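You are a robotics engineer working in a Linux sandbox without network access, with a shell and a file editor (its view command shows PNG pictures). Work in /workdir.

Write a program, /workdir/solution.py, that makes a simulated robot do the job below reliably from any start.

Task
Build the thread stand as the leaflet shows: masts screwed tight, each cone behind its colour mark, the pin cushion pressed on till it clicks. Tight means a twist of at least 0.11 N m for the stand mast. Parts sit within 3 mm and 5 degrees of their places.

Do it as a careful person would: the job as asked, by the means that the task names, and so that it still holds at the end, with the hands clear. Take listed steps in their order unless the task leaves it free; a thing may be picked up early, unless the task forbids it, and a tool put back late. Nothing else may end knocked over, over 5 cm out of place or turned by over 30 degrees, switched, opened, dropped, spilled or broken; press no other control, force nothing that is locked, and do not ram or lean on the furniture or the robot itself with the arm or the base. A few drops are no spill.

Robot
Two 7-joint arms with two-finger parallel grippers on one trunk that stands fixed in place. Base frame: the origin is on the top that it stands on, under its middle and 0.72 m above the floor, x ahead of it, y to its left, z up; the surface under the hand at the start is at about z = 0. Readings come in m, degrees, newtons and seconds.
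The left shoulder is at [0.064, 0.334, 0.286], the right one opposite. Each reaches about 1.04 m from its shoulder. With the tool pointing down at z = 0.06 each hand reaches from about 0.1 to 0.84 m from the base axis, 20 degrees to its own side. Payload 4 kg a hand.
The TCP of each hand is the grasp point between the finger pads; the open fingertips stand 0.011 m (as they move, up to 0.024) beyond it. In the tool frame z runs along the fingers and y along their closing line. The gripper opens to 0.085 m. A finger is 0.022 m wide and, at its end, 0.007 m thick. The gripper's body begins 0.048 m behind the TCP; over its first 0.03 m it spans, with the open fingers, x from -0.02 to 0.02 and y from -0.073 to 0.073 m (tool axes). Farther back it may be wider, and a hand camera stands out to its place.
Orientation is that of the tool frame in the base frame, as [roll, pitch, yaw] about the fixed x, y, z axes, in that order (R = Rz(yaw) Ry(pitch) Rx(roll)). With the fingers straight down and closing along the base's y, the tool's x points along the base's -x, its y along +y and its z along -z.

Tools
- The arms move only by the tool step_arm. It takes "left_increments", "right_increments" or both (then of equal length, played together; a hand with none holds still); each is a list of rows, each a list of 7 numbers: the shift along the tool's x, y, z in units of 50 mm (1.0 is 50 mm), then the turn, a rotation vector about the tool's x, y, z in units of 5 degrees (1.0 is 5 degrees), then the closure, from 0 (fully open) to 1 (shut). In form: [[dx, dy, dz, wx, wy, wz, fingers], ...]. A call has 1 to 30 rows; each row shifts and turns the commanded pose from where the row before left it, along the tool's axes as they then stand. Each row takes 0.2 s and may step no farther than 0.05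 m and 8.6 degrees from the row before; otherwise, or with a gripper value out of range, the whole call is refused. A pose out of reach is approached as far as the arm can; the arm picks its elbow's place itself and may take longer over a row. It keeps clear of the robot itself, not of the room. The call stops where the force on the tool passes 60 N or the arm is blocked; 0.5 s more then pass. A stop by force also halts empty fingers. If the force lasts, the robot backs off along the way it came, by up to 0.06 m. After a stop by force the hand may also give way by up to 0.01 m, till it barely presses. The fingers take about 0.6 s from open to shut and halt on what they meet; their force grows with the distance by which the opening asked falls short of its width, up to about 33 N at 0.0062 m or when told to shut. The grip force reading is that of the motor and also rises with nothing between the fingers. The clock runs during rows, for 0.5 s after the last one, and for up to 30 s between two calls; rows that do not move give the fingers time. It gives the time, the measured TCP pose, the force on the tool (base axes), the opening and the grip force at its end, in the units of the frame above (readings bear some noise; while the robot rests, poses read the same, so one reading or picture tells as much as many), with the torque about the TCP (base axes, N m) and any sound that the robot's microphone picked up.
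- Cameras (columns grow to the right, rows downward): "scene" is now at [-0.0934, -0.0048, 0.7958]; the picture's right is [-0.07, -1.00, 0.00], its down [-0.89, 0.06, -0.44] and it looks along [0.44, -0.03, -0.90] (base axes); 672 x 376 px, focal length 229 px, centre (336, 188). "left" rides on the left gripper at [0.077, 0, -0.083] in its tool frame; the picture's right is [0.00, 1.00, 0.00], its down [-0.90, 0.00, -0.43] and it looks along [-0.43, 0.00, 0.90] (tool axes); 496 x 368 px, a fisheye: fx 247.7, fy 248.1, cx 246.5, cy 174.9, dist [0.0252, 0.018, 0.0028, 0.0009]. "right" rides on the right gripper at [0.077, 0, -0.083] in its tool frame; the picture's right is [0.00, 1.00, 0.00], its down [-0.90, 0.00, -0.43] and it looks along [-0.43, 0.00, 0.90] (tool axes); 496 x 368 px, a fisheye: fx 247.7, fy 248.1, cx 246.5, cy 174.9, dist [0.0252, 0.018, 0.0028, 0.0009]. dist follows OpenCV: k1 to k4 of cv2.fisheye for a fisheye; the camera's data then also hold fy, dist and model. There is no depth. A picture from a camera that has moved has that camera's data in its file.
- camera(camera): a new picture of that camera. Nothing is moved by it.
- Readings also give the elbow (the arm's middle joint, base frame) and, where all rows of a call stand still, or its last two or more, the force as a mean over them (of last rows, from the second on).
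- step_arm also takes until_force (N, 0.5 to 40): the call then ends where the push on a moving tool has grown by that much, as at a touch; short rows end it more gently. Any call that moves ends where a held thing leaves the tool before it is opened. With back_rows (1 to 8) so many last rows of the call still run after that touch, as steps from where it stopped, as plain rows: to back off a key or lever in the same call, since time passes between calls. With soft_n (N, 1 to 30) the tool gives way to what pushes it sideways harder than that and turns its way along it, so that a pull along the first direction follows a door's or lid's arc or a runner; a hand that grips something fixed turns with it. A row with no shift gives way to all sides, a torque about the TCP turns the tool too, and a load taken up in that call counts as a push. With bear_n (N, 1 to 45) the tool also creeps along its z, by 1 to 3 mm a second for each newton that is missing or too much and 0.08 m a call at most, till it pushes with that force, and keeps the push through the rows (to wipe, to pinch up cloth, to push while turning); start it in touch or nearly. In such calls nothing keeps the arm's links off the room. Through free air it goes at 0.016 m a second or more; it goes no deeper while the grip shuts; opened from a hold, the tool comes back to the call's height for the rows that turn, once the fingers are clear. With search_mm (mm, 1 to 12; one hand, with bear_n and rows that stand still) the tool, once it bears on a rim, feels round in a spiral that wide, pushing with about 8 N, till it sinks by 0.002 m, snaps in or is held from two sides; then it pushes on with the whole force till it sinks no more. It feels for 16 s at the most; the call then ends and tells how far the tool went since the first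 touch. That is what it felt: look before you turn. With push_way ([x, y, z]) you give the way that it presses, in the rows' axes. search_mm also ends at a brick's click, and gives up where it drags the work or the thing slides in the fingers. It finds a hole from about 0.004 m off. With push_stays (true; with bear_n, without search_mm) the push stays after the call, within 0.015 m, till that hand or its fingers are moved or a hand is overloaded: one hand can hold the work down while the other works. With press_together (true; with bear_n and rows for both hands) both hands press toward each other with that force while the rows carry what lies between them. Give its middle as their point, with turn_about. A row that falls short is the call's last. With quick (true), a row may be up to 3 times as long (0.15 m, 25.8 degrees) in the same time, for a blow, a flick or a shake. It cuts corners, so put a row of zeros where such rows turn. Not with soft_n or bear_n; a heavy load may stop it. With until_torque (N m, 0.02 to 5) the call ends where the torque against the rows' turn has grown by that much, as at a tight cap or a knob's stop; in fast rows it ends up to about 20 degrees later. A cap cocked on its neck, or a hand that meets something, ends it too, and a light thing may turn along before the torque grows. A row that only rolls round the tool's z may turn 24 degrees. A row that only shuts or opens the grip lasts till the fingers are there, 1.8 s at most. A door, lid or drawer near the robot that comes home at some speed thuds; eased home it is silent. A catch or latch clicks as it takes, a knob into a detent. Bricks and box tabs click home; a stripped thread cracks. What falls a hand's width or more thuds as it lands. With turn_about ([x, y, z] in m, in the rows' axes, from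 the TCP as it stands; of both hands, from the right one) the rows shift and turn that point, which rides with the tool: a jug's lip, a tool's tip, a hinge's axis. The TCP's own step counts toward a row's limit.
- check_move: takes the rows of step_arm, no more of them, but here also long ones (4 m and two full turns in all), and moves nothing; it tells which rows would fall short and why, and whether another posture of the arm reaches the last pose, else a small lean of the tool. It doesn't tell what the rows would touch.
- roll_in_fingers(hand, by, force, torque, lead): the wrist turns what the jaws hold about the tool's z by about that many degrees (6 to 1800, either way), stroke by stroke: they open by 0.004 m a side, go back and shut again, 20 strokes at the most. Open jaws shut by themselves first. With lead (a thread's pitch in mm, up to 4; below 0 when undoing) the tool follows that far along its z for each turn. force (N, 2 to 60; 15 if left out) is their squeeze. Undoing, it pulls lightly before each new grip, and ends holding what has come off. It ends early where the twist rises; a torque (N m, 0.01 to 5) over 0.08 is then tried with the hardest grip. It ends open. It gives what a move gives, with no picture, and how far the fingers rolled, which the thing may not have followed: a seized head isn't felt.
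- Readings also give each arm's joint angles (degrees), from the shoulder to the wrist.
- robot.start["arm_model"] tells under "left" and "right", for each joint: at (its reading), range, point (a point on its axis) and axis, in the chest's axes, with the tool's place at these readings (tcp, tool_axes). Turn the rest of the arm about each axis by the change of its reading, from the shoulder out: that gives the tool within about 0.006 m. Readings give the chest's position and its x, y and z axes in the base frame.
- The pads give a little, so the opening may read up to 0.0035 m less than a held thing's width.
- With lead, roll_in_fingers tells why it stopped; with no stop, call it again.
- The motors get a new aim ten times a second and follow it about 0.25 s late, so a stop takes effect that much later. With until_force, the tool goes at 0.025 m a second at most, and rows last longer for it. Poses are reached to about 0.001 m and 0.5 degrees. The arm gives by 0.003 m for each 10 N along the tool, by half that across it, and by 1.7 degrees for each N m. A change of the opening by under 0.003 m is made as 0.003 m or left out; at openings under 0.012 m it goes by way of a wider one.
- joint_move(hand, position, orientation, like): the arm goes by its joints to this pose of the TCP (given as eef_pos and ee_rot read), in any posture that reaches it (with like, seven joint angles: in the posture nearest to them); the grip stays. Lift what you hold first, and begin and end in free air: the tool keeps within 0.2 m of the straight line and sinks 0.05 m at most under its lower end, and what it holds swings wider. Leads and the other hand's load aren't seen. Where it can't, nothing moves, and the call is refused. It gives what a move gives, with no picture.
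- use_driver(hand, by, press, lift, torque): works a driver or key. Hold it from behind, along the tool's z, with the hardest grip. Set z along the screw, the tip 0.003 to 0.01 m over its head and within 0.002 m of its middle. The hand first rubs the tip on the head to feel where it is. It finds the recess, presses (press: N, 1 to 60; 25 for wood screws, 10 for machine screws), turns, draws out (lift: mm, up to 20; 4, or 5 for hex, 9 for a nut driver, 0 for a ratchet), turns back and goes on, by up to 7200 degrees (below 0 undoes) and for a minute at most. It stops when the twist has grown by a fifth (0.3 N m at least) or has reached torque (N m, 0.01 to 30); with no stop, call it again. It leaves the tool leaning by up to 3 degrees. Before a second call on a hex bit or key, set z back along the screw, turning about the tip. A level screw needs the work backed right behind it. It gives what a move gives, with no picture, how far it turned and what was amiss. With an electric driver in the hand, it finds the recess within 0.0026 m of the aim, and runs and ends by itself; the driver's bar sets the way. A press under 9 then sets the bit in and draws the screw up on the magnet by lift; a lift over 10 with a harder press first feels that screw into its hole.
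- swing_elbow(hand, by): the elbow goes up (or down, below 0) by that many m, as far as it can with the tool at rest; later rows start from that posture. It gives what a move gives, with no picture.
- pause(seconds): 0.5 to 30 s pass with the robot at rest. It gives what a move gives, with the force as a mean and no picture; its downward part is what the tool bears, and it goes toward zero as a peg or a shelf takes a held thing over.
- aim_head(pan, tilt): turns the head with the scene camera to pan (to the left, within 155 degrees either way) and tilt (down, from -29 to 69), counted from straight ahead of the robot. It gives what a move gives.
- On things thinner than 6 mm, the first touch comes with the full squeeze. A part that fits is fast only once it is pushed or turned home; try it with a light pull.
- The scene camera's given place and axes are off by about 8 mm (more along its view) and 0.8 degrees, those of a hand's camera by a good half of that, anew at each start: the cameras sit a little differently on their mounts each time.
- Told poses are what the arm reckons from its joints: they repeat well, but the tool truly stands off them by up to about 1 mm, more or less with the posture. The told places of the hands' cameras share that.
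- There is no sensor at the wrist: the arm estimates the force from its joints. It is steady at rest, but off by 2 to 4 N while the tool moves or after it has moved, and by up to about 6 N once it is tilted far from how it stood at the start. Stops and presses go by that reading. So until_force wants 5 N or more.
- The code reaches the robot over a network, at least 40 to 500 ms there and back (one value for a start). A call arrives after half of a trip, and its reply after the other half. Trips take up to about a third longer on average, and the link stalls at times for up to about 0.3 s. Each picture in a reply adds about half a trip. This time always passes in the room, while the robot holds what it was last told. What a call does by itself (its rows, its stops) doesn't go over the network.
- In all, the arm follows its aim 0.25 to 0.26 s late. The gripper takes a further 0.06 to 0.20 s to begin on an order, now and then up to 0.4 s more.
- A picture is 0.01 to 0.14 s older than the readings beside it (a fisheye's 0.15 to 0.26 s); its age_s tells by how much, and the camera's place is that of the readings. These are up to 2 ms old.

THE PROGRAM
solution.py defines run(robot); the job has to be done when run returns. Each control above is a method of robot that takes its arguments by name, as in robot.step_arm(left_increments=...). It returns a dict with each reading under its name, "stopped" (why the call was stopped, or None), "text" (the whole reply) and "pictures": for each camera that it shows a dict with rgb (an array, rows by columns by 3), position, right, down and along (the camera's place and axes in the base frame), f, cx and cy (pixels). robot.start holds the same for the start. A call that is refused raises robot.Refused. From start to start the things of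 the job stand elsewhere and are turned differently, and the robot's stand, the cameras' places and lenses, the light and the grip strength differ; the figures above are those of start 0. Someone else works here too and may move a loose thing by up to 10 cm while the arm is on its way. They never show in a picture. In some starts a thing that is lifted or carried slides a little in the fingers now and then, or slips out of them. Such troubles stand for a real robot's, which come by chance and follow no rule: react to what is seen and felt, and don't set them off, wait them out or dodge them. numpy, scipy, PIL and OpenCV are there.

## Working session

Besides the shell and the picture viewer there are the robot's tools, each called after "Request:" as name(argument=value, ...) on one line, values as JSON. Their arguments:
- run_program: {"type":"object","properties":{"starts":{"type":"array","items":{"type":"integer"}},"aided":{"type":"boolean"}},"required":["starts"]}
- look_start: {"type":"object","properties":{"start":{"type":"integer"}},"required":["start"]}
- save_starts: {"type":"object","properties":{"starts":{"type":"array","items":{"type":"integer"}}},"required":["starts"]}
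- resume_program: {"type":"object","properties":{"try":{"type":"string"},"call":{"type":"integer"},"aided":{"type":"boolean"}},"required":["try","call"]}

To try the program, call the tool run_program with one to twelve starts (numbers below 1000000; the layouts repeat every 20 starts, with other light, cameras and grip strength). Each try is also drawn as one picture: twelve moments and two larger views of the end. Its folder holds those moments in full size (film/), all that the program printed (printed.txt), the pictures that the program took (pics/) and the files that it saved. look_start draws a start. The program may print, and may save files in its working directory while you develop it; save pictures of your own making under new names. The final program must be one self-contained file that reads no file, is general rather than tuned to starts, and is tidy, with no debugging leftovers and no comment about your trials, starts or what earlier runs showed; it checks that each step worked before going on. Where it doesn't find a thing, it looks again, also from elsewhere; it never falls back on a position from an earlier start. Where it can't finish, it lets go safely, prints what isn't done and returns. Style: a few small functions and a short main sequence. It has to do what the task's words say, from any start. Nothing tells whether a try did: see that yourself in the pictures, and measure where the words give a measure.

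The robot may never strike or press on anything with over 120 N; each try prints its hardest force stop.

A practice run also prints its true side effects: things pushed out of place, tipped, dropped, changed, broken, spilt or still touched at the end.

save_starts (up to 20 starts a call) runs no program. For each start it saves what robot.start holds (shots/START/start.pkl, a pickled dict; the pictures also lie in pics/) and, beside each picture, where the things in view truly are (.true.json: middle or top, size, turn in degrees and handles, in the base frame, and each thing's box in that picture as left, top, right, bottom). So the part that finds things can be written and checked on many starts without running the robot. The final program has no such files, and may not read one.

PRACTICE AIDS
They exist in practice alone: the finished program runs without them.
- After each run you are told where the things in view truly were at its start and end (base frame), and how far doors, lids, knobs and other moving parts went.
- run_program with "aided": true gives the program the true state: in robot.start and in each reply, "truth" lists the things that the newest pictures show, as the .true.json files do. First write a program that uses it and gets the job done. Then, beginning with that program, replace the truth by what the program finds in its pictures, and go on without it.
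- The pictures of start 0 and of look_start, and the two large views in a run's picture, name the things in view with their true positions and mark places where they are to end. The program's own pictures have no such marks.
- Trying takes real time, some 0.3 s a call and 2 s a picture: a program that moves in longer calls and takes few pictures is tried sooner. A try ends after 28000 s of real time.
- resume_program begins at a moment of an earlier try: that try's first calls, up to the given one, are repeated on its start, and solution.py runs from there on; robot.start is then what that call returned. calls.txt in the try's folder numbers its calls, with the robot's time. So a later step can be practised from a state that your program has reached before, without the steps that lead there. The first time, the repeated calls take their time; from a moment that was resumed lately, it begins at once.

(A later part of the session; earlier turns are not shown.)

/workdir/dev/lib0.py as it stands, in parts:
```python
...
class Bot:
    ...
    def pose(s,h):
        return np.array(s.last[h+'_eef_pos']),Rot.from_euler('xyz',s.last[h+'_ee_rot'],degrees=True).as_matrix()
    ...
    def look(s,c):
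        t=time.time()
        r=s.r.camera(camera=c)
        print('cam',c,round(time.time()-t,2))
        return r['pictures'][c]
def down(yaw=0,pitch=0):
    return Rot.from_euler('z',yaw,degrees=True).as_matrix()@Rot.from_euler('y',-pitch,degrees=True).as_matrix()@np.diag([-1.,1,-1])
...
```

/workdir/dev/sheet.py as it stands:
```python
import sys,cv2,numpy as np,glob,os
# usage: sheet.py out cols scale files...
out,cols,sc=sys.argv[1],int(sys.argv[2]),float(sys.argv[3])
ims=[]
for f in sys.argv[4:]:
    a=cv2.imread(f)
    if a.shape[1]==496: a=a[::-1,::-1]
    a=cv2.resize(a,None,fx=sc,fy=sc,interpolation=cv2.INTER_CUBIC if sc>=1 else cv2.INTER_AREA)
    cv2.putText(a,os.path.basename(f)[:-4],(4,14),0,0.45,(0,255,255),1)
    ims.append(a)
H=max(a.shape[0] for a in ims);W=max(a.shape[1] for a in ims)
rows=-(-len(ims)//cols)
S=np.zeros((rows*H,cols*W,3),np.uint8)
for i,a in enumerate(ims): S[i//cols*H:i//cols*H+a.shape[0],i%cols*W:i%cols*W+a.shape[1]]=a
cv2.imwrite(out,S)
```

View /workdir/pics/a.png

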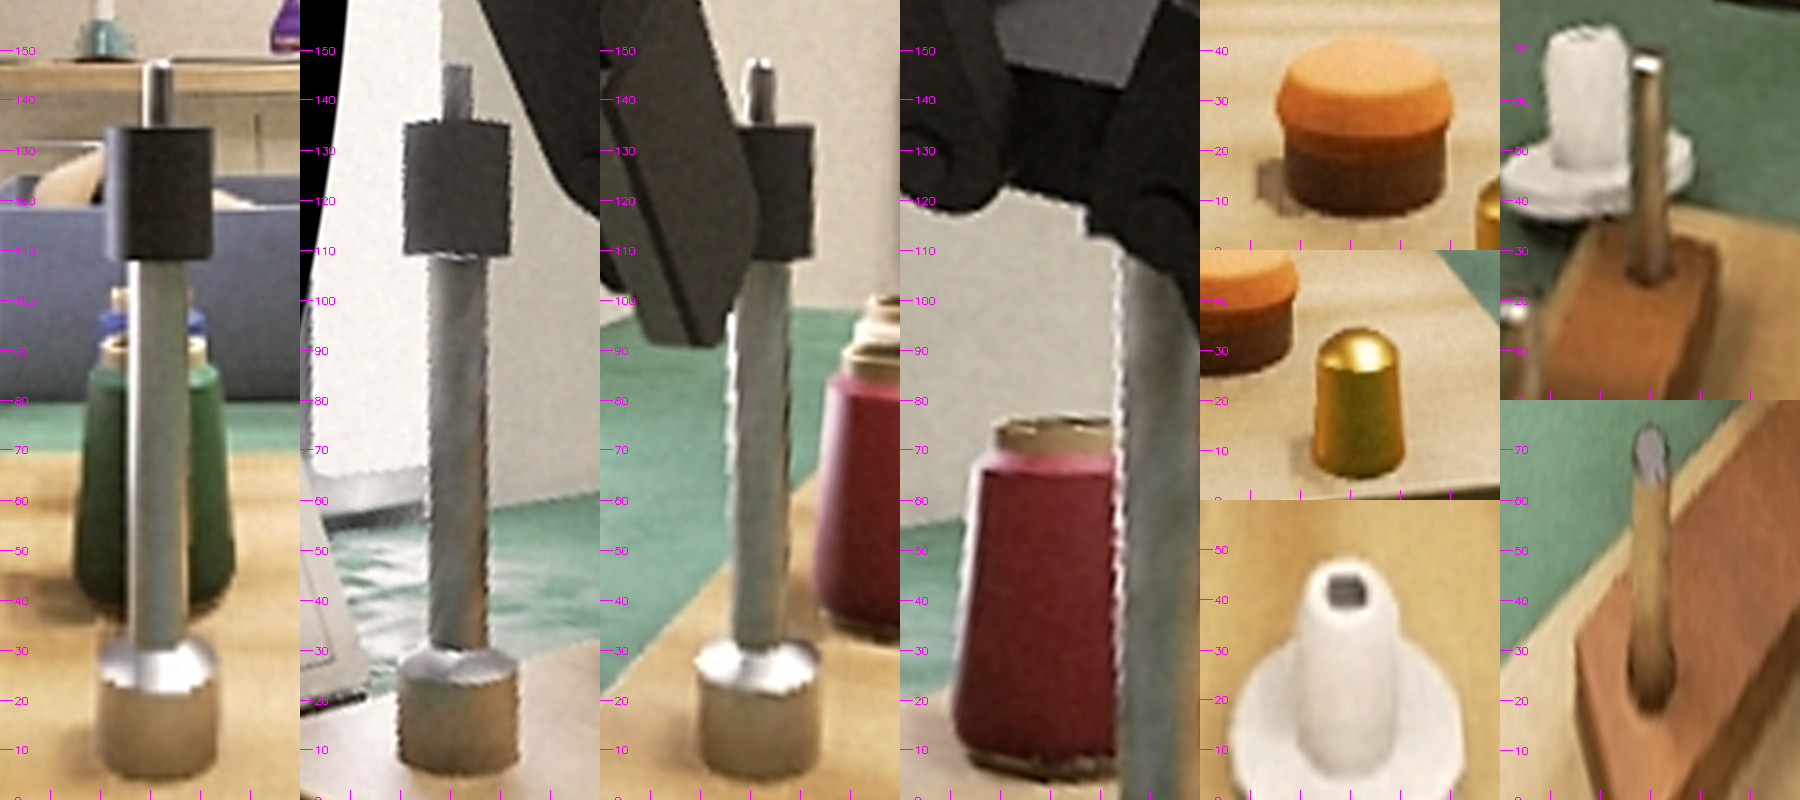

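View /workdir/pics/b.png

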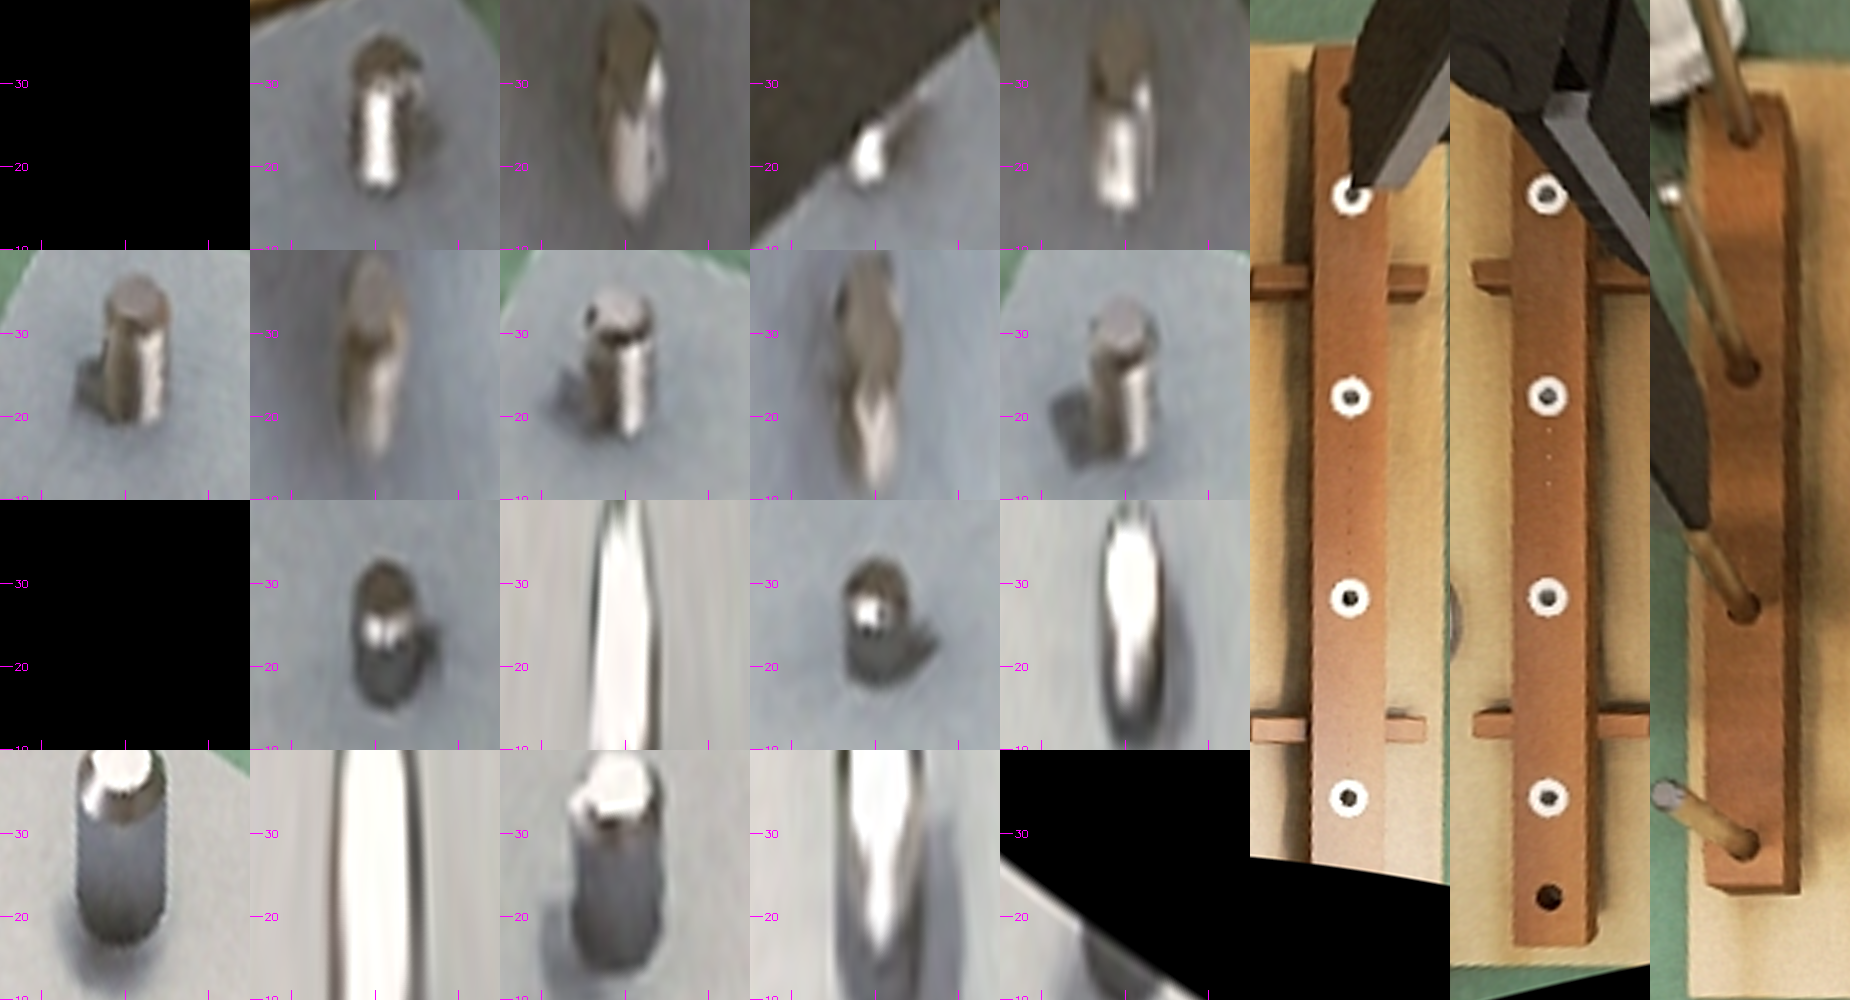

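```bash
cd /workdir; cat >> dev/lib0.py <<'E'
def brief(r,h):
    keys=('clock','left_','right_','chest','head pan')
    extra=[l for l in r['text'].split('\n') if not l.startswith(keys)]
    print('  ',r.get('clock'),r.get(h+'_eef_pos'),r.get(h+'_ee_rot'),'F',r.get(h+'_ft_force'),'T',r.get(h+'_ft_torque'),'o',r.get(h+'_opening'),r.get(h+'_gripper_force'),'|',r['stopped'],'|',extra)
class Bot2(Bot):
    def call(s,name,h,**k):
        t=time.time(); s.last=getattr(s.r,name)(**k); print(name,{a:b for a,b in k.items() if 'incr' not in a},round(time.time()-t,1),end=''); brief(s.last,h); return s.last
    def move(s,h,p,R=None,step=0.04,g=None,**kw):
        rows=s.rows(h,np.array(p,float),R,step,g=g)
        while rows:
            s.call('step_arm',h,**{h+'_increments':rows[:30]},**kw); rows=rows[30:]
            if s.last['stopped']: break
    def exact(s,h,p,R):
        s.move(h,p,R)
        for i in range(3):
            if np.linalg.norm(s.pose(h)[0]-p)<0.0005: break
            s.move(h,p,R)
    def still(s,h,n=1,**k): return s.call('step_arm',h,**{h+'_increments':[[0,0,0,0,0,0,s.grip[h]]]*n},**k)
    def jaws(s,h,w):
        s.grip[h]=float(np.clip(1-w/0.085,0,1)); s.still(h,1)
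    def truth(s,c,names):
        r=s.r.camera(camera=c)
        for t in r.get('truth',[]):
            if t['name'] in names: print('     T',t['name'],t['centre'],t['yaw'],t['tilt'],t['foot_top_z'])
an=np.radians(-86.03); EX=np.array([np.cos(an),np.sin(an),0]); EY=np.array([-np.sin(an),np.cos(an),0]); O=np.array([0.3348,-0.0169,0.])
def B(x,y,z): return O+x*EX+y*EY+[0,0,z]
E
cat dev/lib0.py > solution.py; cat >> solution.py <<'E'
def run(robot):
    b=Bot2(robot); h='right'; N=['stand mast','thread stand base']
    b.move('left',[0.35,0.35,0.3],down())
    R=down(0)
    b.move(h,[0.435,-0.245,0.2],R); b.look(h)
    b.exact(h,np.array([0.435,-0.245,0.16]),R); b.look(h)
    b.exact(h,np.array([0.435,-0.245,0.125]),R); b.look(h)
    b.jaws(h,0); b.truth(h,N)
    b.move(h,[0.435,-0.245,0.20],R); b.truth(h,N)
    b.move(h,B(-0.12,0.06,0.2),R)
    b.exact(h,B(-0.12,0.06,0.117+0.038),R); b.truth(h,N)
    b.move(h,B(-0.12,0.06,0.117+0.018),R,step=0.002,until_force=6); b.truth(h,N)
    b.still(h,5,bear_n=8,search_mm=4); b.truth(h,N)
    for i in range(4):
        r=b.call('roll_in_fingers',h,hand=h,by=720,force=20,torque=0.15,lead=1.25); b.truth(h,N)
        if r['stopped']: break
    b.jaws(h,0.06)
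    b.move(h,B(-0.12,0.06,0.22),R);b.truth(h,N)
E
```

```text
(no output)
```

Request:
run_program(starts=[11], aided=true)

```text
start 11: the program ran to its end; ended at 143 s after 30 calls; force stops 0; side effects: none; picture: runs/005_start11/film.png
truly, at the start (base frame, m): thread stand base middle [0.335, -0.017, 0.018], turned -86.0 degrees; spindle middle [0.22, 0.345, 0.038], turned 90.0 degrees; cone holder middle [0.177, 0.26, 0.024], turned -116.0 degrees; twist cone middle [0.355, -0.39, 0.041], turned 90.0 degrees; spindle middle [0.29, 0.345, 0.038], turned 90.0 degrees; cone holder middle [0.286, 0.247, 0.024], turned -86.0 degrees; twist cone middle [0.423, -0.316, 0.041], turned -61.0 degrees; spindle middle [0.36, 0.345, 0.038], turned 90.0 degrees; cone holder middle [0.377, 0.261, 0.024], turned 171.0 degrees; twist cone middle [0.435, -0.39, 0.041], turned 90.0 degrees; spindle middle [0.43, 0.345, 0.038], turned 90.0 degrees; cone holder middle [0.484, 0.376, 0.022], turned 15.0 degrees; twist cone middle [0.355, -0.315, 0.041], turned 90.0 degrees; thread guide bar middle [0.325, 0.187, 0.019], turned 0.0 degrees; thimble middle [0.224, -0.224, 0.02], turned 107.0 degrees; stand mast middle [0.435, -0.245, 0.077], turned 90.0 degrees
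truly, at the end (base frame, m): thread stand base middle [0.335, -0.017, 0.018], turned -86.0 degrees; spindle middle [0.22, 0.345, 0.038], turned 90.0 degrees; cone holder middle [0.177, 0.26, 0.024], turned -116.0 degrees; twist cone middle [0.355, -0.39, 0.041], turned 90.0 degrees; spindle middle [0.29, 0.345, 0.038], turned 90.0 degrees; cone holder middle [0.286, 0.247, 0.024], turned -86.0 degrees; twist cone middle [0.423, -0.316, 0.041], turned -61.0 degrees; spindle middle [0.36, 0.345, 0.038], turned 90.0 degrees; cone holder middle [0.377, 0.261, 0.024], turned 171.0 degrees; twist cone middle [0.435, -0.39, 0.041], turned 90.0 degrees; spindle middle [0.43, 0.345, 0.038], turned 90.0 degrees; cone holder middle [0.484, 0.376, 0.022], turned 15.0 degrees; twist cone middle [0.355, -0.315, 0.041], turned 90.0 degrees; thread guide bar middle [0.325, 0.187, 0.019], turned 0.0 degrees; thimble middle [0.224, -0.224, 0.02], turned 107.0 degrees; stand mast middle [0.387, 0.107, 0.089], turned 94.0 degrees
he row's line, as far along as the tool got | ["right joints allow a turn about the tool's z of: [340.0, -90.0]", "stopped in row 7 (right hand): the force on the tool changed by as much as was asked; the commanded pose now lies on the row's line, as far along as the tool got"]
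     T thread stand base [0.335, -0.017, 0.018] -86.0 0 [0.0, 0.036]
     T stand mast [0.387, 0.107, 0.094] 90.0 0 [0.025, 0.163]
step_arm {'bear_n': 8, 'search_mm': 4} 7.8   24.4 [0.3865, 0.1066, 0.1456] [179.6, 0.2, 179.5] F [-0.6, 1.1, 1.8] T [-0.02, -0.06, 0.06] o 0.0219 32.6 | stopped in row 5 (right hand): it sank and bears again, or is held from two sides; the commanded pose is now the measured one | ["right joints allow a turn about the tool's z of: [340.0, -90.0]", 'the right tool went since the first touch: [-0.0002, -0.0004, -0.0002]', 'stopped in row 5 (right hand): it sank and bears again, or is held from two sides; the commanded pose is now the measured one']
     T thread stand base [0.335, -0.017, 0.018] -86.0 0 [0.0, 0.036]
     T stand mast [0.387, 0.107, 0.094] 90.0 0 [0.025, 0.163]
roll_in_fingers {'hand': 'right', 'by': 720, 'force': 20, 'torque': 0.15, 'lead': 1.25} 49.1   72.5 [0.3867, 0.1064, 0.1438] [-178.7, -0.6, -0.4] F [-0.9, -1.2, -0.4] T [0.19, -0.14, 0.02] o 0.0327 0.2 | None | ['fingers rolled: 720.0', 'strokes: 5']
     T thread stand base [0.335, -0.017, 0.018] -86.0 0 [0.0, 0.036]
     T stand mast [0.387, 0.107, 0.092] 90.0 0 [0.023, 0.161]
roll_in_fingers {'hand': 'right', 'by': 720, 'force': 20, 'torque': 0.15, 'lead': 1.25} 61.3   137.1 [0.3869, 0.1069, 0.1414] [-179.5, -0.4, 8.1] F [-1.1, -0.5, -0.2] T [0.11, -0.23, 0.16] o 0.0327 0.0 | the twist at the wrist rose to the torque asked for | ['fingers rolled: 687.0', 'strokes: 7', 'stopped: the twist at the wrist rose to the torque asked for']
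     T thread stand base [0.335, -0.017, 0.018] -86.0 0 [0.0, 0.036]
     T stand mast [0.387, 0.107, 0.089] 94.0 0 [0.02, 0.158]
step_arm {} 0.6   138.1 [0.3869, 0.1068, 0.1413] [-179.6, -0.4, 8.1] F [-0.9, -0.6, 0.0] T [0.15, -0.22, 0.16] o 0.0609 0.1 | None | ["right joints allow a turn about the tool's z of: [170.0, -260.0]"]
step_arm {} 3.0   143.1 [0.3862, 0.1061, 0.2206] [179.6, -0.1, 180.0] F [-0.6, 0.0, 0.7] T [0.03, -0.15, 0.09] o 0.0609 0.0 | None | ["right joints allow a turn about the tool's z of: [340.0, -80.0]"]
     T thread stand base [0.335, -0.017, 0.018] -86.0 0 [0.0, 0.036]
     T stand mast [0.387, 0.107, 0.089] 94.0 0 [0.02, 0.158]
```

```bash
cd /workdir; R=$(ls -d runs/* | tail -1); cut -c1-520 $R/printed.txt | grep -v '^cam'; python3 dev/sheet.py pics/a.png 4 1 $(ls $R/pics/*.png | tail -n +4)
```

```text
step_arm {} 1.8   3.0 [0.3498, 0.3502, 0.2999] [179.9, 0.0, 179.9] F [-0.9, 0.7, 1.2] T [-0.07, -0.1, 0.0] o 0.0852 0.2 | None | ["left joints allow a turn about the tool's z of: [70.0, -360.0]"]
step_arm {} 0.7   4.2 [0.4343, -0.2455, 0.1995] [179.8, 0.0, -180.0] F [-0.6, 0.6, 0.2] T [0.01, 0.01, 0.18] o 0.0852 0.0 | None | ["right joints allow a turn about the tool's z of: [360.0, -80.0]"]
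step_arm {} 0.5   5.1 [0.4358, -0.2443, 0.1601] [-180.0, 0.0, 180.0] F [-0.9, 1.4, 1.4] T [-0.07, -0.2, 0.11] o 0.0852 0.0 | None | ["right joints allow a turn about the tool's z of: [360.0, -80.0]"]
step_arm {} 0.5   5.9 [0.4347, -0.2454, 0.16] [-180.0, 0.0, 180.0] F [-1.0, 1.1, 1.8] T [-0.01, -0.19, 0.1] o 0.0852 0.1 | None | ["right joints allow a turn about the tool's z of: [360.0, -80.0]"]
step_arm {} 0.5   6.6 [0.4355, -0.2456, 0.1604] [-180.0, 0.0, 180.0] F [-1.3, 1.1, 1.2] T [-0.06, -0.21, 0.12] o 0.0852 0.0 | None | ["right joints allow a turn about the tool's z of: [360.0, -80.0]"]
step_arm {} 0.5   7.4 [0.4353, -0.2441, 0.1602] [-180.0, 0.0, 180.0] F [-2.0, 0.7, 0.9] T [0.06, -0.31, 0.08] o 0.0852 0.0 | None | ["right joints allow a turn about the tool's z of: [360.0, -80.0]"]
step_arm {} 0.6   8.4 [0.434, -0.2457, 0.1249] [-180.0, 0.0, 180.0] F [-1.5, 0.9, 1.5] T [-0.16, -0.31, 0.15] o 0.0852 0.1 | None | ["right joints allow a turn about the tool's z of: [360.0, -70.0]"]
step_arm {} 0.5   9.2 [0.435, -0.2447, 0.1246] [-180.0, 0.0, 180.0] F [-1.9, 0.0, 1.2] T [-0.09, -0.35, 0.23] o 0.0852 0.0 | None | ["right joints allow a turn about the tool's z of: [360.0, -70.0]"]
step_arm {} 1.6   10.7 [0.4349, -0.2447, 0.1245] [-180.0, 0.0, 180.0] F [-2.0, 0.0, 1.1] T [-0.1, -0.36, 0.24] o 0.0219 32.7 | None | ["right joints allow a turn about the tool's z of: [360.0, -70.0]"]
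     T thread stand base [0.335, -0.017, 0.018] -86.0 0 [0.0, 0.036]
     T stand mast [0.435, -0.245, 0.077] 90.0 0 [0.008, 0.146]
step_arm {} 1.3   11.7 [0.4353, -0.2449, 0.2014] [-180.0, 0.0, 180.0] F [-0.1, 0.1, -0.4] T [0.11, -0.02, 0.1] o 0.0219 23.2 | None | ["right joints allow a turn about the tool's z of: [360.0, -80.0]"]
     T thread stand base [0.335, -0.017, 0.018] -86.0 0 [0.0, 0.036]
     T stand mast [0.435, -0.245, 0.15] 90.0 0 [0.081, 0.219]
step_arm {} 2.9   14.3 [0.3863, 0.1074, 0.1976] [-180.0, 0.0, 180.0] F [-1.9, -1.7, -0.5] T [0.35, -0.33, 0.16] o 0.0219 33.1 | None | ["right joints allow a turn about the tool's z of: [340.0, -80.0]"]
step_arm {} 1.1   15.3 [0.3862, 0.1065, 0.1548] [-180.0, 0.0, 180.0] F [-1.4, -0.3, 1.0] T [0.07, -0.25, 0.13] o 0.0219 33.0 | None | ["right joints allow a turn about the tool's z of: [340.0, -90.0]"]
step_arm {} 0.8   16.1 [0.3862, 0.1066, 0.1553] [-180.0, 0.0, 180.0] F [-1.6, -0.3, 1.0] T [0.09, -0.28, 0.16] o 0.0219 32.5 | None | ["right joints allow a turn about the tool's z of: [340.0, -90.0]"]
     T thread stand base [0.335, -0.017, 0.018] -86.0 0 [0.0, 0.036]
     T stand mast [0.386, 0.106, 0.104] 90.0 0 [0.035, 0.173]
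step_arm {'until_force': 6} 2.2   18.1 [0.3867, 0.1068, 0.1458] [-180.0, 0.0, -179.9] F [-0.6, -0.4, 2.7] T [0.01, 0.0, 0.12] o 0.0219 32.8 | stopped in row 7 (right hand): the force on the tool changed by as much as was asked; the commanded pose now lies on the row's line, as far along as the tool got | ["right joints allow a turn about the tool's z of: [340.0, -90.0]", "stopped in row 7 (right hand): the force on the tool changed by as much as was asked; the commanded pose now lies on the row's line, as far along
     T thread stand base [0.335, -0.017, 0.018] -86.0 0 [0.0, 0.036]
     T stand mast [0.387, 0.107, 0.094] 90.0 0 [0.025, 0.163]
step_arm {'bear_n': 8, 'search_mm': 4} 7.8   24.4 [0.3865, 0.1066, 0.1456] [179.6, 0.2, 179.5] F [-0.6, 1.1, 1.8] T [-0.02, -0.06, 0.06] o 0.0219 32.6 | stopped in row 5 (right hand): it sank and bears again, or is held from two sides; the commanded pose is now the measured one | ["right joints allow a turn about the tool's z of: [340.0, -90.0]", 'the right tool went since the first touch: [-0.0002, -0.0004, -0.0002]', 'stopped in row 5 (right hand): it sank and bears again, or is held from two sides; the commanded
     T thread stand base [0.335, -0.017, 0.018] -86.0 0 [0.0, 0.036]
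     T stand mast [0.387, 0.107, 0.094] 90.0 0 [0.025, 0.163]
roll_in_fingers {'hand': 'right', 'by': 720, 'force': 20, 'torque': 0.15, 'lead': 1.25} 49.1   72.5 [0.3867, 0.1064, 0.1438] [-178.7, -0.6, -0.4] F [-0.9, -1.2, -0.4] T [0.19, -0.14, 0.02] o 0.0327 0.2 | None | ['fingers rolled: 720.0', 'strokes: 5']
     T thread stand base [0.335, -0.017, 0.018] -86.0 0 [0.0, 0.036]
     T stand mast [0.387, 0.107, 0.092] 90.0 0 [0.023, 0.161]
roll_in_fingers {'hand': 'right', 'by': 720, 'force': 20, 'torque': 0.15, 'lead': 1.25} 61.3   137.1 [0.3869, 0.1069, 0.1414] [-179.5, -0.4, 8.1] F [-1.1, -0.5, -0.2] T [0.11, -0.23, 0.16] o 0.0327 0.0 | the twist at the wrist rose to the torque asked for | ['fingers rolled: 687.0', 'strokes: 7', 'stopped: the twist at the wrist rose to the torque asked for']
     T thread stand base [0.335, -0.017, 0.018] -86.0 0 [0.0, 0.036]
     T stand mast [0.387, 0.107, 0.089] 94.0 0 [0.02, 0.158]
step_arm {} 0.6   138.1 [0.3869, 0.1068, 0.1413] [-179.6, -0.4, 8.1] F [-0.9, -0.6, 0.0] T [0.15, -0.22, 0.16] o 0.0609 0.1 | None | ["right joints allow a turn about the tool's z of: [170.0, -260.0]"]
step_arm {} 3.0   143.1 [0.3862, 0.1061, 0.2206] [179.6, -0.1, 180.0] F [-0.6, 0.0, 0.7] T [0.03, -0.15, 0.09] o 0.0609 0.0 | None | ["right joints allow a turn about the tool's z of: [340.0, -80.0]"]
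     T thread stand base [0.335, -0.017, 0.018] -86.0 0 [0.0, 0.036]
     T stand mast [0.387, 0.107, 0.089] 94.0 0 [0.02, 0.158]
```

View /workdir/pics/a.png

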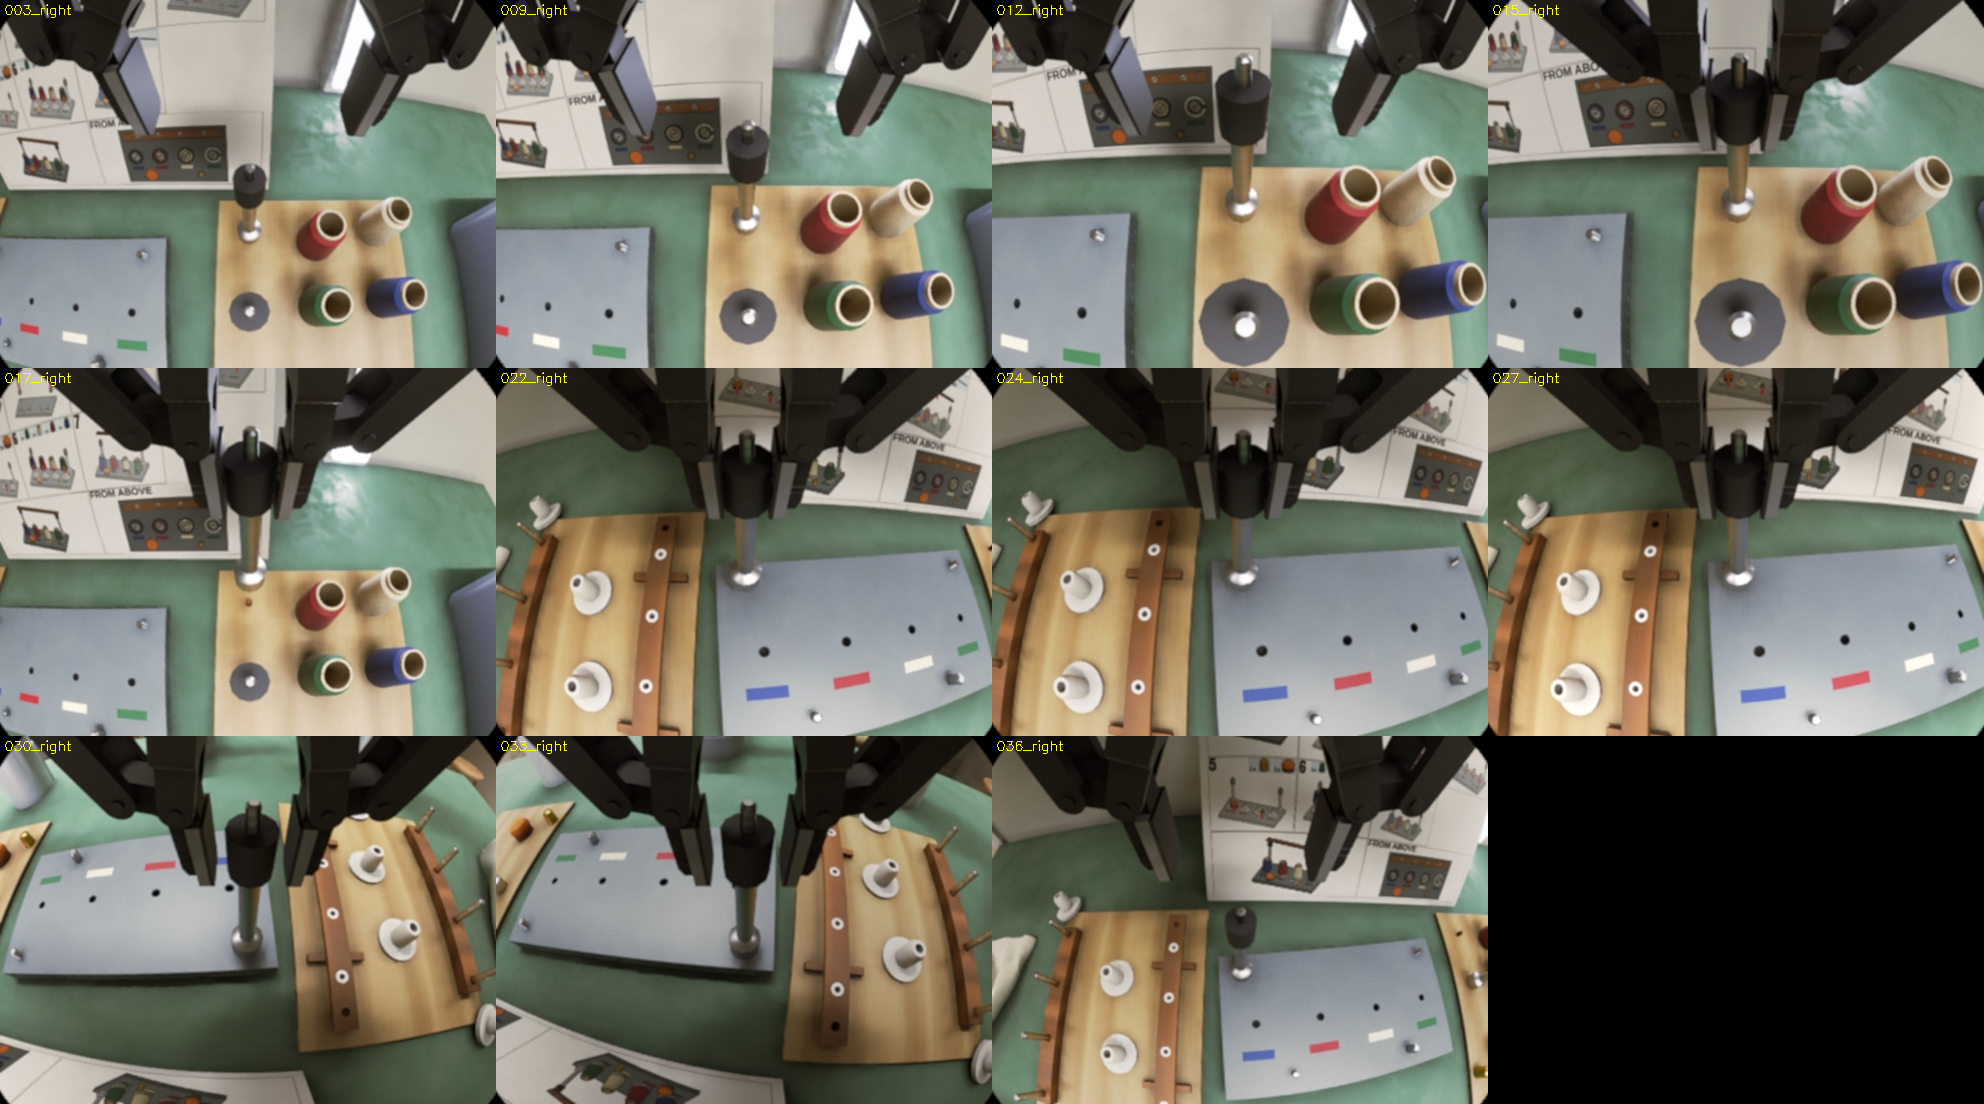

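```bash
cd /workdir; tail -12 runs/005_start11/calls.txt; sed -i "s/extra=\[l for l in r\['text'\].split('\\\\n') if not l.startswith(keys)\]/extra=[l for l in r['text'].split('\\\\n') if not l.startswith(keys+('stopped','left joints','right joints'))]/" dev/lib0.py; grep -n extra= dev/lib0.py; cat dev/lib0.py > solution.py; cat >> solution.py <<'E'
def run(robot):
    b=Bot2(robot); h='right'; N=['stand mast','thread stand base']
    b.grip[h]=0.6
    b.still(h,3)
    b.jaws(h,0); b.still(h,3); b.truth(h,N)
    for i in range(24):
        b.call('step_arm',h,right_increments=[[0,0,0,0,0,0.3 if i<16 else 1,1]]+[[0,0,0,0,0,0,1]]*3)
        if i%4==3: b.truth(h,N)
    b.jaws(h,0.04); b.still(h,3)
E
```

```text
19 16.1 s camera
20 18.1 s step_arm
21 18.2 s camera
22 24.4 s step_arm
23 24.5 s camera
24 72.5 s roll_in_fingers
25 72.7 s camera
26 137.1 s roll_in_fingers
27 137.1 s camera
28 138.1 s step_arm
29 143.1 s step_arm
30 143.2 s camera
38:    extra=[l for l in r['text'].split('\n') if not l.startswith(keys+('stopped','left joints','right joints'))]
```

Request:
resume_program(try="005_start11", call=27, aided=true)

```text
start 11: the program ran to its end; ended at 176 s after 36 calls; force stops 0; side effects: none; picture: runs/006_start11/film.png
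truly, at the start (base frame, m): thread stand base middle [0.335, -0.017, 0.018], turned -86.0 degrees; spindle middle [0.22, 0.345, 0.038], turned 90.0 degrees; cone holder middle [0.177, 0.26, 0.024], turned -116.0 degrees; twist cone middle [0.355, -0.39, 0.041], turned 90.0 degrees; spindle middle [0.29, 0.345, 0.038], turned 90.0 degrees; cone holder middle [0.286, 0.247, 0.024], turned -86.0 degrees; twist cone middle [0.423, -0.316, 0.041], turned -61.0 degrees; spindle middle [0.36, 0.345, 0.038], turned 90.0 degrees; cone holder middle [0.377, 0.261, 0.024], turned 171.0 degrees; twist cone middle [0.435, -0.39, 0.041], turned 90.0 degrees; spindle middle [0.43, 0.345, 0.038], turned 90.0 degrees; cone holder middle [0.484, 0.376, 0.022], turned 15.0 degrees; twist cone middle [0.355, -0.315, 0.041], turned 90.0 degrees; thread guide bar middle [0.325, 0.187, 0.019], turned 0.0 degrees; thimble middle [0.224, -0.224, 0.02], turned 107.0 degrees; stand mast middle [0.435, -0.245, 0.077], turned 90.0 degrees
truly, at the end (base frame, m): thread stand base middle [0.335, -0.017, 0.018], turned -86.0 degrees; spindle middle [0.22, 0.345, 0.038], turned 90.0 degrees; cone holder middle [0.177, 0.26, 0.024], turned -116.0 degrees; twist cone middle [0.355, -0.39, 0.041], turned 90.0 degrees; spindle middle [0.29, 0.345, 0.038], turned 90.0 degrees; cone holder middle [0.286, 0.247, 0.024], turned -86.0 degrees; twist cone middle [0.423, -0.316, 0.041], turned -61.0 degrees; spindle middle [0.36, 0.345, 0.038], turned 90.0 degrees; cone holder middle [0.377, 0.261, 0.024], turned 171.0 degrees; twist cone middle [0.435, -0.39, 0.041], turned 90.0 degrees; spindle middle [0.43, 0.345, 0.038], turned 90.0 degrees; cone holder middle [0.484, 0.376, 0.022], turned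 15.0 degrees; twist cone middle [0.355, -0.315, 0.041], turned 90.0 degrees; thread guide bar middle [0.325, 0.187, 0.019], turned 0.0 degrees; thimble middle [0.224, -0.224, 0.02], turned 107.0 degrees; stand mast middle [0.387, 0.107, 0.089], turned 90.0 degrees
0.7] T [-0.01, -0.18, 0.39] o 0.0216 33.1 | None | []
     T thread stand base [0.335, -0.017, 0.018] -86.0 0 [0.0, 0.036]
     T stand mast [0.387, 0.107, 0.089] 90.0 0 [0.02, 0.158]
step_arm {} 1.9   158.7 [0.3861, 0.1069, 0.1414] [-179.7, -0.3, -11.1] F [-1.0, 0.0, 0.7] T [0.14, -0.18, 0.45] o 0.0216 33.1 | None | []
step_arm {} 1.9   160.1 [0.3861, 0.1069, 0.1414] [-179.5, -0.4, -12.6] F [-0.6, 0.8, 0.7] T [-0.17, -0.19, 0.44] o 0.0219 33.1 | None | []
step_arm {} 1.9   161.4 [0.3861, 0.107, 0.1414] [-179.7, 0.0, -14.1] F [-0.5, 1.2, 0.8] T [-0.13, -0.15, 0.5] o 0.0219 32.7 | None | []
step_arm {} 2.2   162.8 [0.386, 0.107, 0.1414] [-179.6, 0.1, -15.5] F [-3.3, 1.3, 0.3] T [-0.12, -0.17, 0.48] o 0.0219 32.9 | None | []
     T thread stand base [0.335, -0.017, 0.018] -86.0 0 [0.0, 0.036]
     T stand mast [0.387, 0.107, 0.089] 90.0 0 [0.02, 0.158]
step_arm {} 2.0   164.3 [0.3859, 0.1075, 0.1416] [-179.6, 0.2, -20.4] F [-3.6, 0.4, 0.5] T [0.08, -0.01, 0.37] o 0.0219 32.8 | None | []
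step_arm {} 2.0   165.6 [0.3864, 0.1074, 0.1415] [-179.6, -0.1, -25.9] F [-2.6, 0.0, -0.3] T [-0.06, -0.05, 0.35] o 0.0216 32.6 | None | []
step_arm {} 1.9   167.0 [0.3868, 0.1068, 0.1412] [-179.5, 0.0, -30.5] F [-1.0, -0.2, 1.3] T [-0.07, -0.15, 0.28] o 0.0219 32.6 | None | []
step_arm {} 1.8   168.4 [0.3863, 0.1071, 0.1412] [-179.5, 0.1, -35.8] F [-1.7, 1.4, 0.5] T [-0.01, -0.21, 0.33] o 0.0219 32.5 | None | []
     T thread stand base [0.335, -0.017, 0.018] -86.0 0 [0.0, 0.036]
     T stand mast [0.387, 0.107, 0.089] 90.0 0 [0.02, 0.158]
step_arm {} 1.9   169.8 [0.3858, 0.1076, 0.1414] [-179.5, 0.3, -40.8] F [-2.1, 3.1, -0.3] T [-0.08, -0.2, 0.31] o 0.0219 33.0 | None | []
step_arm {} 1.9   171.2 [0.3866, 0.1072, 0.1412] [-179.7, 0.3, -45.6] F [-0.7, 2.0, 0.7] T [0.08, -0.01, 0.27] o 0.0216 32.4 | None | []
step_arm {} 2.1   172.6 [0.3869, 0.1068, 0.1412] [-179.5, 0.3, -50.9] F [0.9, 0.9, 0.0] T [-0.01, 0.26, 0.29] o 0.0219 32.6 | None | []
step_arm {} 1.9   174.0 [0.3866, 0.1074, 0.1412] [-179.7, 0.4, -55.5] F [-0.9, 2.2, -0.4] T [0.03, -0.1, 0.34] o 0.0219 32.4 | None | []
     T thread stand base [0.335, -0.017, 0.018] -86.0 0 [0.0, 0.036]
     T stand mast [0.387, 0.107, 0.089] 90.0 0 [0.02, 0.158]
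step_arm {} 1.2   175.2 [0.3866, 0.1073, 0.1411] [-179.7, 0.4, -56.0] F [-0.5, 0.7, 0.1] T [-0.08, -0.06, 0.19] o 0.0396 0.2 | None | []
step_arm {} 0.8   176.4 [0.3866, 0.1074, 0.1412] [-179.7, 0.4, -56.0] F [-0.8, 0.4, -0.2] T [-0.05, -0.12, 0.19] o 0.0396 0.0 | None | []
```

```bash
cd /workdir; R=$(ls -d runs/* | tail -1); cut -c1-320 $R/printed.txt | grep -v '^cam'
```

```text
step_arm {} 0.9   138.3 [0.3869, 0.1065, 0.1415] [-179.6, -0.4, 8.1] F [-1.0, -0.7, -0.3] T [0.16, -0.21, 0.16] o 0.0327 0.0 | None | []
step_arm {} 1.0   139.3 [0.387, 0.1066, 0.1416] [-179.6, -0.4, 8.1] F [-0.8, -0.4, 0.0] T [0.11, -0.21, 0.17] o 0.0219 32.9 | None | []
step_arm {} 1.4   140.5 [0.387, 0.1066, 0.1416] [-179.6, -0.4, 8.1] F [-0.7, -0.3, 0.2] T [0.11, -0.19, 0.17] o 0.0219 32.8 | None | []
     T thread stand base [0.335, -0.017, 0.018] -86.0 0 [0.0, 0.036]
     T stand mast [0.387, 0.107, 0.089] 94.0 0 [0.02, 0.158]
step_arm {} 2.0   142.0 [0.3869, 0.1066, 0.1415] [-179.6, -0.4, 6.8] F [-1.4, 0.1, 0.5] T [0.01, -0.22, 0.26] o 0.0219 32.8 | None | []
step_arm {} 2.0   143.3 [0.3869, 0.1066, 0.1415] [-179.6, -0.4, 5.2] F [-1.4, 0.9, -0.1] T [-0.12, -0.27, 0.24] o 0.0219 32.9 | None | []
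step_arm {} 2.0   144.7 [0.3869, 0.1067, 0.1415] [-179.6, -0.4, 3.6] F [-1.1, -0.1, -0.5] T [0.02, -0.26, 0.2] o 0.0219 32.7 | None | []
step_arm {} 2.1   146.1 [0.3868, 0.1067, 0.1415] [-179.7, -0.4, 2.5] F [-1.1, 0.2, 0.3] T [-0.09, -0.12, 0.37] o 0.0219 33.0 | None | []
     T thread stand base [0.335, -0.017, 0.018] -86.0 0 [0.0, 0.036]
     T stand mast [0.387, 0.107, 0.089] 90.0 0 [0.02, 0.158]
step_arm {} 2.2   147.5 [0.3865, 0.1066, 0.1415] [-179.6, -0.5, 1.0] F [-1.0, 0.7, -1.2] T [-0.09, -0.03, 0.26] o 0.0219 32.9 | None | []
step_arm {} 1.9   148.9 [0.3862, 0.1068, 0.1414] [-179.7, 0.0, -0.6] F [-2.2, 0.6, 0.0] T [-0.19, -0.29, 0.29] o 0.0219 32.8 | None | []
step_arm {} 1.9   150.3 [0.3859, 0.1068, 0.1414] [-179.6, -0.1, -2.3] F [-1.9, 0.0, 1.1] T [0.0, -0.22, 0.28] o 0.0219 32.6 | None | []
step_arm {} 2.0   151.6 [0.3857, 0.1069, 0.1414] [-179.6, 0.0, -3.8] F [-3.4, 0.9, 1.0] T [-0.08, -0.17, 0.38] o 0.0219 33.1 | None | []
     T thread stand base [0.335, -0.017, 0.018] -86.0 0 [0.0, 0.036]
     T stand mast [0.387, 0.107, 0.089] 90.0 0 [0.02, 0.158]
step_arm {} 2.1   153.1 [0.3859, 0.1068, 0.1414] [-179.5, 0.0, -5.3] F [-3.1, 0.9, 1.2] T [-0.14, -0.05, 0.37] o 0.0219 32.8 | None | []
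step_arm {} 2.3   154.5 [0.3862, 0.1069, 0.1414] [-179.7, 0.0, -6.5] F [-4.2, 1.0, 0.3] T [-0.1, -0.14, 0.29] o 0.0216 32.7 | None | []
step_arm {} 2.0   155.8 [0.3863, 0.1068, 0.1414] [-179.6, -0.1, -8.2] F [-1.6, 0.2, 1.2] T [-0.04, -0.12, 0.28] o 0.0216 32.8 | None | []
step_arm {} 1.9   157.2 [0.3863, 0.1068, 0.1414] [-179.5, -0.2, -9.6] F [-1.1, 0.0, 0.7] T [-0.01, -0.18, 0.39] o 0.0216 33.1 | None | []
     T thread stand base [0.335, -0.017, 0.018] -86.0 0 [0.0, 0.036]
     T stand mast [0.387, 0.107, 0.089] 90.0 0 [0.02, 0.158]
step_arm {} 1.9   158.7 [0.3861, 0.1069, 0.1414] [-179.7, -0.3, -11.1] F [-1.0, 0.0, 0.7] T [0.14, -0.18, 0.45] o 0.0216 33.1 | None | []
step_arm {} 1.9   160.1 [0.3861, 0.1069, 0.1414] [-179.5, -0.4, -12.6] F [-0.6, 0.8, 0.7] T [-0.17, -0.19, 0.44] o 0.0219 33.1 | None | []
step_arm {} 1.9   161.4 [0.3861, 0.107, 0.1414] [-179.7, 0.0, -14.1] F [-0.5, 1.2, 0.8] T [-0.13, -0.15, 0.5] o 0.0219 32.7 | None | []
step_arm {} 2.2   162.8 [0.386, 0.107, 0.1414] [-179.6, 0.1, -15.5] F [-3.3, 1.3, 0.3] T [-0.12, -0.17, 0.48] o 0.0219 32.9 | None | []
     T thread stand base [0.335, -0.017, 0.018] -86.0 0 [0.0, 0.036]
     T stand mast [0.387, 0.107, 0.089] 90.0 0 [0.02, 0.158]
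step_arm {} 2.0   164.3 [0.3859, 0.1075, 0.1416] [-179.6, 0.2, -20.4] F [-3.6, 0.4, 0.5] T [0.08, -0.01, 0.37] o 0.0219 32.8 | None | []
step_arm {} 2.0   165.6 [0.3864, 0.1074, 0.1415] [-179.6, -0.1, -25.9] F [-2.6, 0.0, -0.3] T [-0.06, -0.05, 0.35] o 0.0216 32.6 | None | []
step_arm {} 1.9   167.0 [0.3868, 0.1068, 0.1412] [-179.5, 0.0, -30.5] F [-1.0, -0.2, 1.3] T [-0.07, -0.15, 0.28] o 0.0219 32.6 | None | []
step_arm {} 1.8   168.4 [0.3863, 0.1071, 0.1412] [-179.5, 0.1, -35.8] F [-1.7, 1.4, 0.5] T [-0.01, -0.21, 0.33] o 0.0219 32.5 | None | []
     T thread stand base [0.335, -0.017, 0.018] -86.0 0 [0.0, 0.036]
     T stand mast [0.387, 0.107, 0.089] 90.0 0 [0.02, 0.158]
step_arm {} 1.9   169.8 [0.3858, 0.1076, 0.1414] [-179.5, 0.3, -40.8] F [-2.1, 3.1, -0.3] T [-0.08, -0.2, 0.31] o 0.0219 33.0 | None | []
step_arm {} 1.9   171.2 [0.3866, 0.1072, 0.1412] [-179.7, 0.3, -45.6] F [-0.7, 2.0, 0.7] T [0.08, -0.01, 0.27] o 0.0216 32.4 | None | []
step_arm {} 2.1   172.6 [0.3869, 0.1068, 0.1412] [-179.5, 0.3, -50.9] F [0.9, 0.9, 0.0] T [-0.01, 0.26, 0.29] o 0.0219 32.6 | None | []
step_arm {} 1.9   174.0 [0.3866, 0.1074, 0.1412] [-179.7, 0.4, -55.5] F [-0.9, 2.2, -0.4] T [0.03, -0.1, 0.34] o 0.0219 32.4 | None | []
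     T thread stand base [0.335, -0.017, 0.018] -86.0 0 [0.0, 0.036]
     T stand mast [0.387, 0.107, 0.089] 90.0 0 [0.02, 0.158]
step_arm {} 1.2   175.2 [0.3866, 0.1073, 0.1411] [-179.7, 0.4, -56.0] F [-0.5, 0.7, 0.1] T [-0.08, -0.06, 0.19] o 0.0396 0.2 | None | []
step_arm {} 0.8   176.4 [0.3866, 0.1074, 0.1412] [-179.7, 0.4, -56.0] F [-0.8, 0.4, -0.2] T [-0.05, -0.12, 0.19] o 0.0396 0.0 | None | []
```

```bash
cd /workdir; cat >> dev/lib0.py <<'E'
def carry(b,h,src,zg,w,dst,zstart,zend,N,Rp=None,Rd=None,zc=0.2,search=True,bear=8):
    Rp=down(0) if Rp is None else Rp; Rd=down(4) if Rd is None else Rd
    b.move(h,[*src,zc],Rp,g=1-w/0.085)
    b.move(h,[*src,zg+0.05],Rp); b.look(h)
    b.move(h,[*src,zg],Rp); b.move(h,[*src,zg],Rp)
    b.jaws(h,0); b.truth(h,N)
    b.move(h,[*src,zg+0.03],Rp,step=0.01); b.move(h,[*src,zc],Rp); b.truth(h,N)
    b.move(h,B(*dst,zc),Rd)
    b.move(h,B(*dst,zstart),Rd); b.move(h,B(*dst,zstart),Rd); b.truth(h,N)
    b.move(h,B(*dst,zend),Rd,step=0.002,until_force=6); b.truth(h,N)
    if search: b.still(h,5,bear_n=bear,search_mm=4); b.truth(h,N)
    b.jaws(h,w)
    b.move(h,B(*dst,zc),Rd);b.truth(h,N)
E
sed -i "s/if t\['name'\] in names: print/if t['name'] in names and (t['name'] in('thread stand base','thread guide bar') or np.linalg.norm((np.array(t['centre'])-s.pose(c)[0])[:2])<0.03): print/" dev/lib0.py
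cat dev/lib0.py > solution.py; cat >> solution.py <<'E'
def run(robot):
    b=Bot2(robot); h='right'; N=['stand mast']
    R=down(0)
    b.move(h,[0.39,0.1,0.33],R)
    b.move(h,[0.355,-0.245,0.33],R)
    b.move(h,[0.355,-0.245,0.125],R);b.move(h,[0.355,-0.245,0.125],R)
    b.jaws(h,0)
    b.move(h,[0.355,-0.245,0.20],R); b.truth(h,N)
    b.move(h,B(0.12,0.06,0.2),R)
    b.exact(h,B(0.12,0.06,0.117+0.038),R)
    b.move(h,B(0.12,0.06,0.117+0.018),R,step=0.002,until_force=6); b.truth(h,N)
    r=b.call('roll_in_fingers',h,hand=h,by=1800,force=20,torque=0.15,lead=1.25); b.truth(h,N)
    b.jaws(h,0.06)
    b.move(h,B(0.12,0.06,0.25),R); b.move(h,[0.36,-0.45,0.3],R)
    h='left'; N=['spindle']
    for x,u in [(0.43,0.108),(0.36,0.036),(0.29,-0.036)]:
        carry(b,h,(x,0.345),0.066,0.04,(u,0),0.084,0.058,N,zc=0.14 if 0 else 0.23)
    N=['cone holder']
    for s,u in [((0.377,0.261),0.108),((0.286,0.247),0.036)]:
        carry(b,h,s,0.042,0.05,(u,0),0.106,0.05,N,zc=0.23)
    b.move('left',[0.35,0.35,0.3],down())
E
```

```text
(no output)
```

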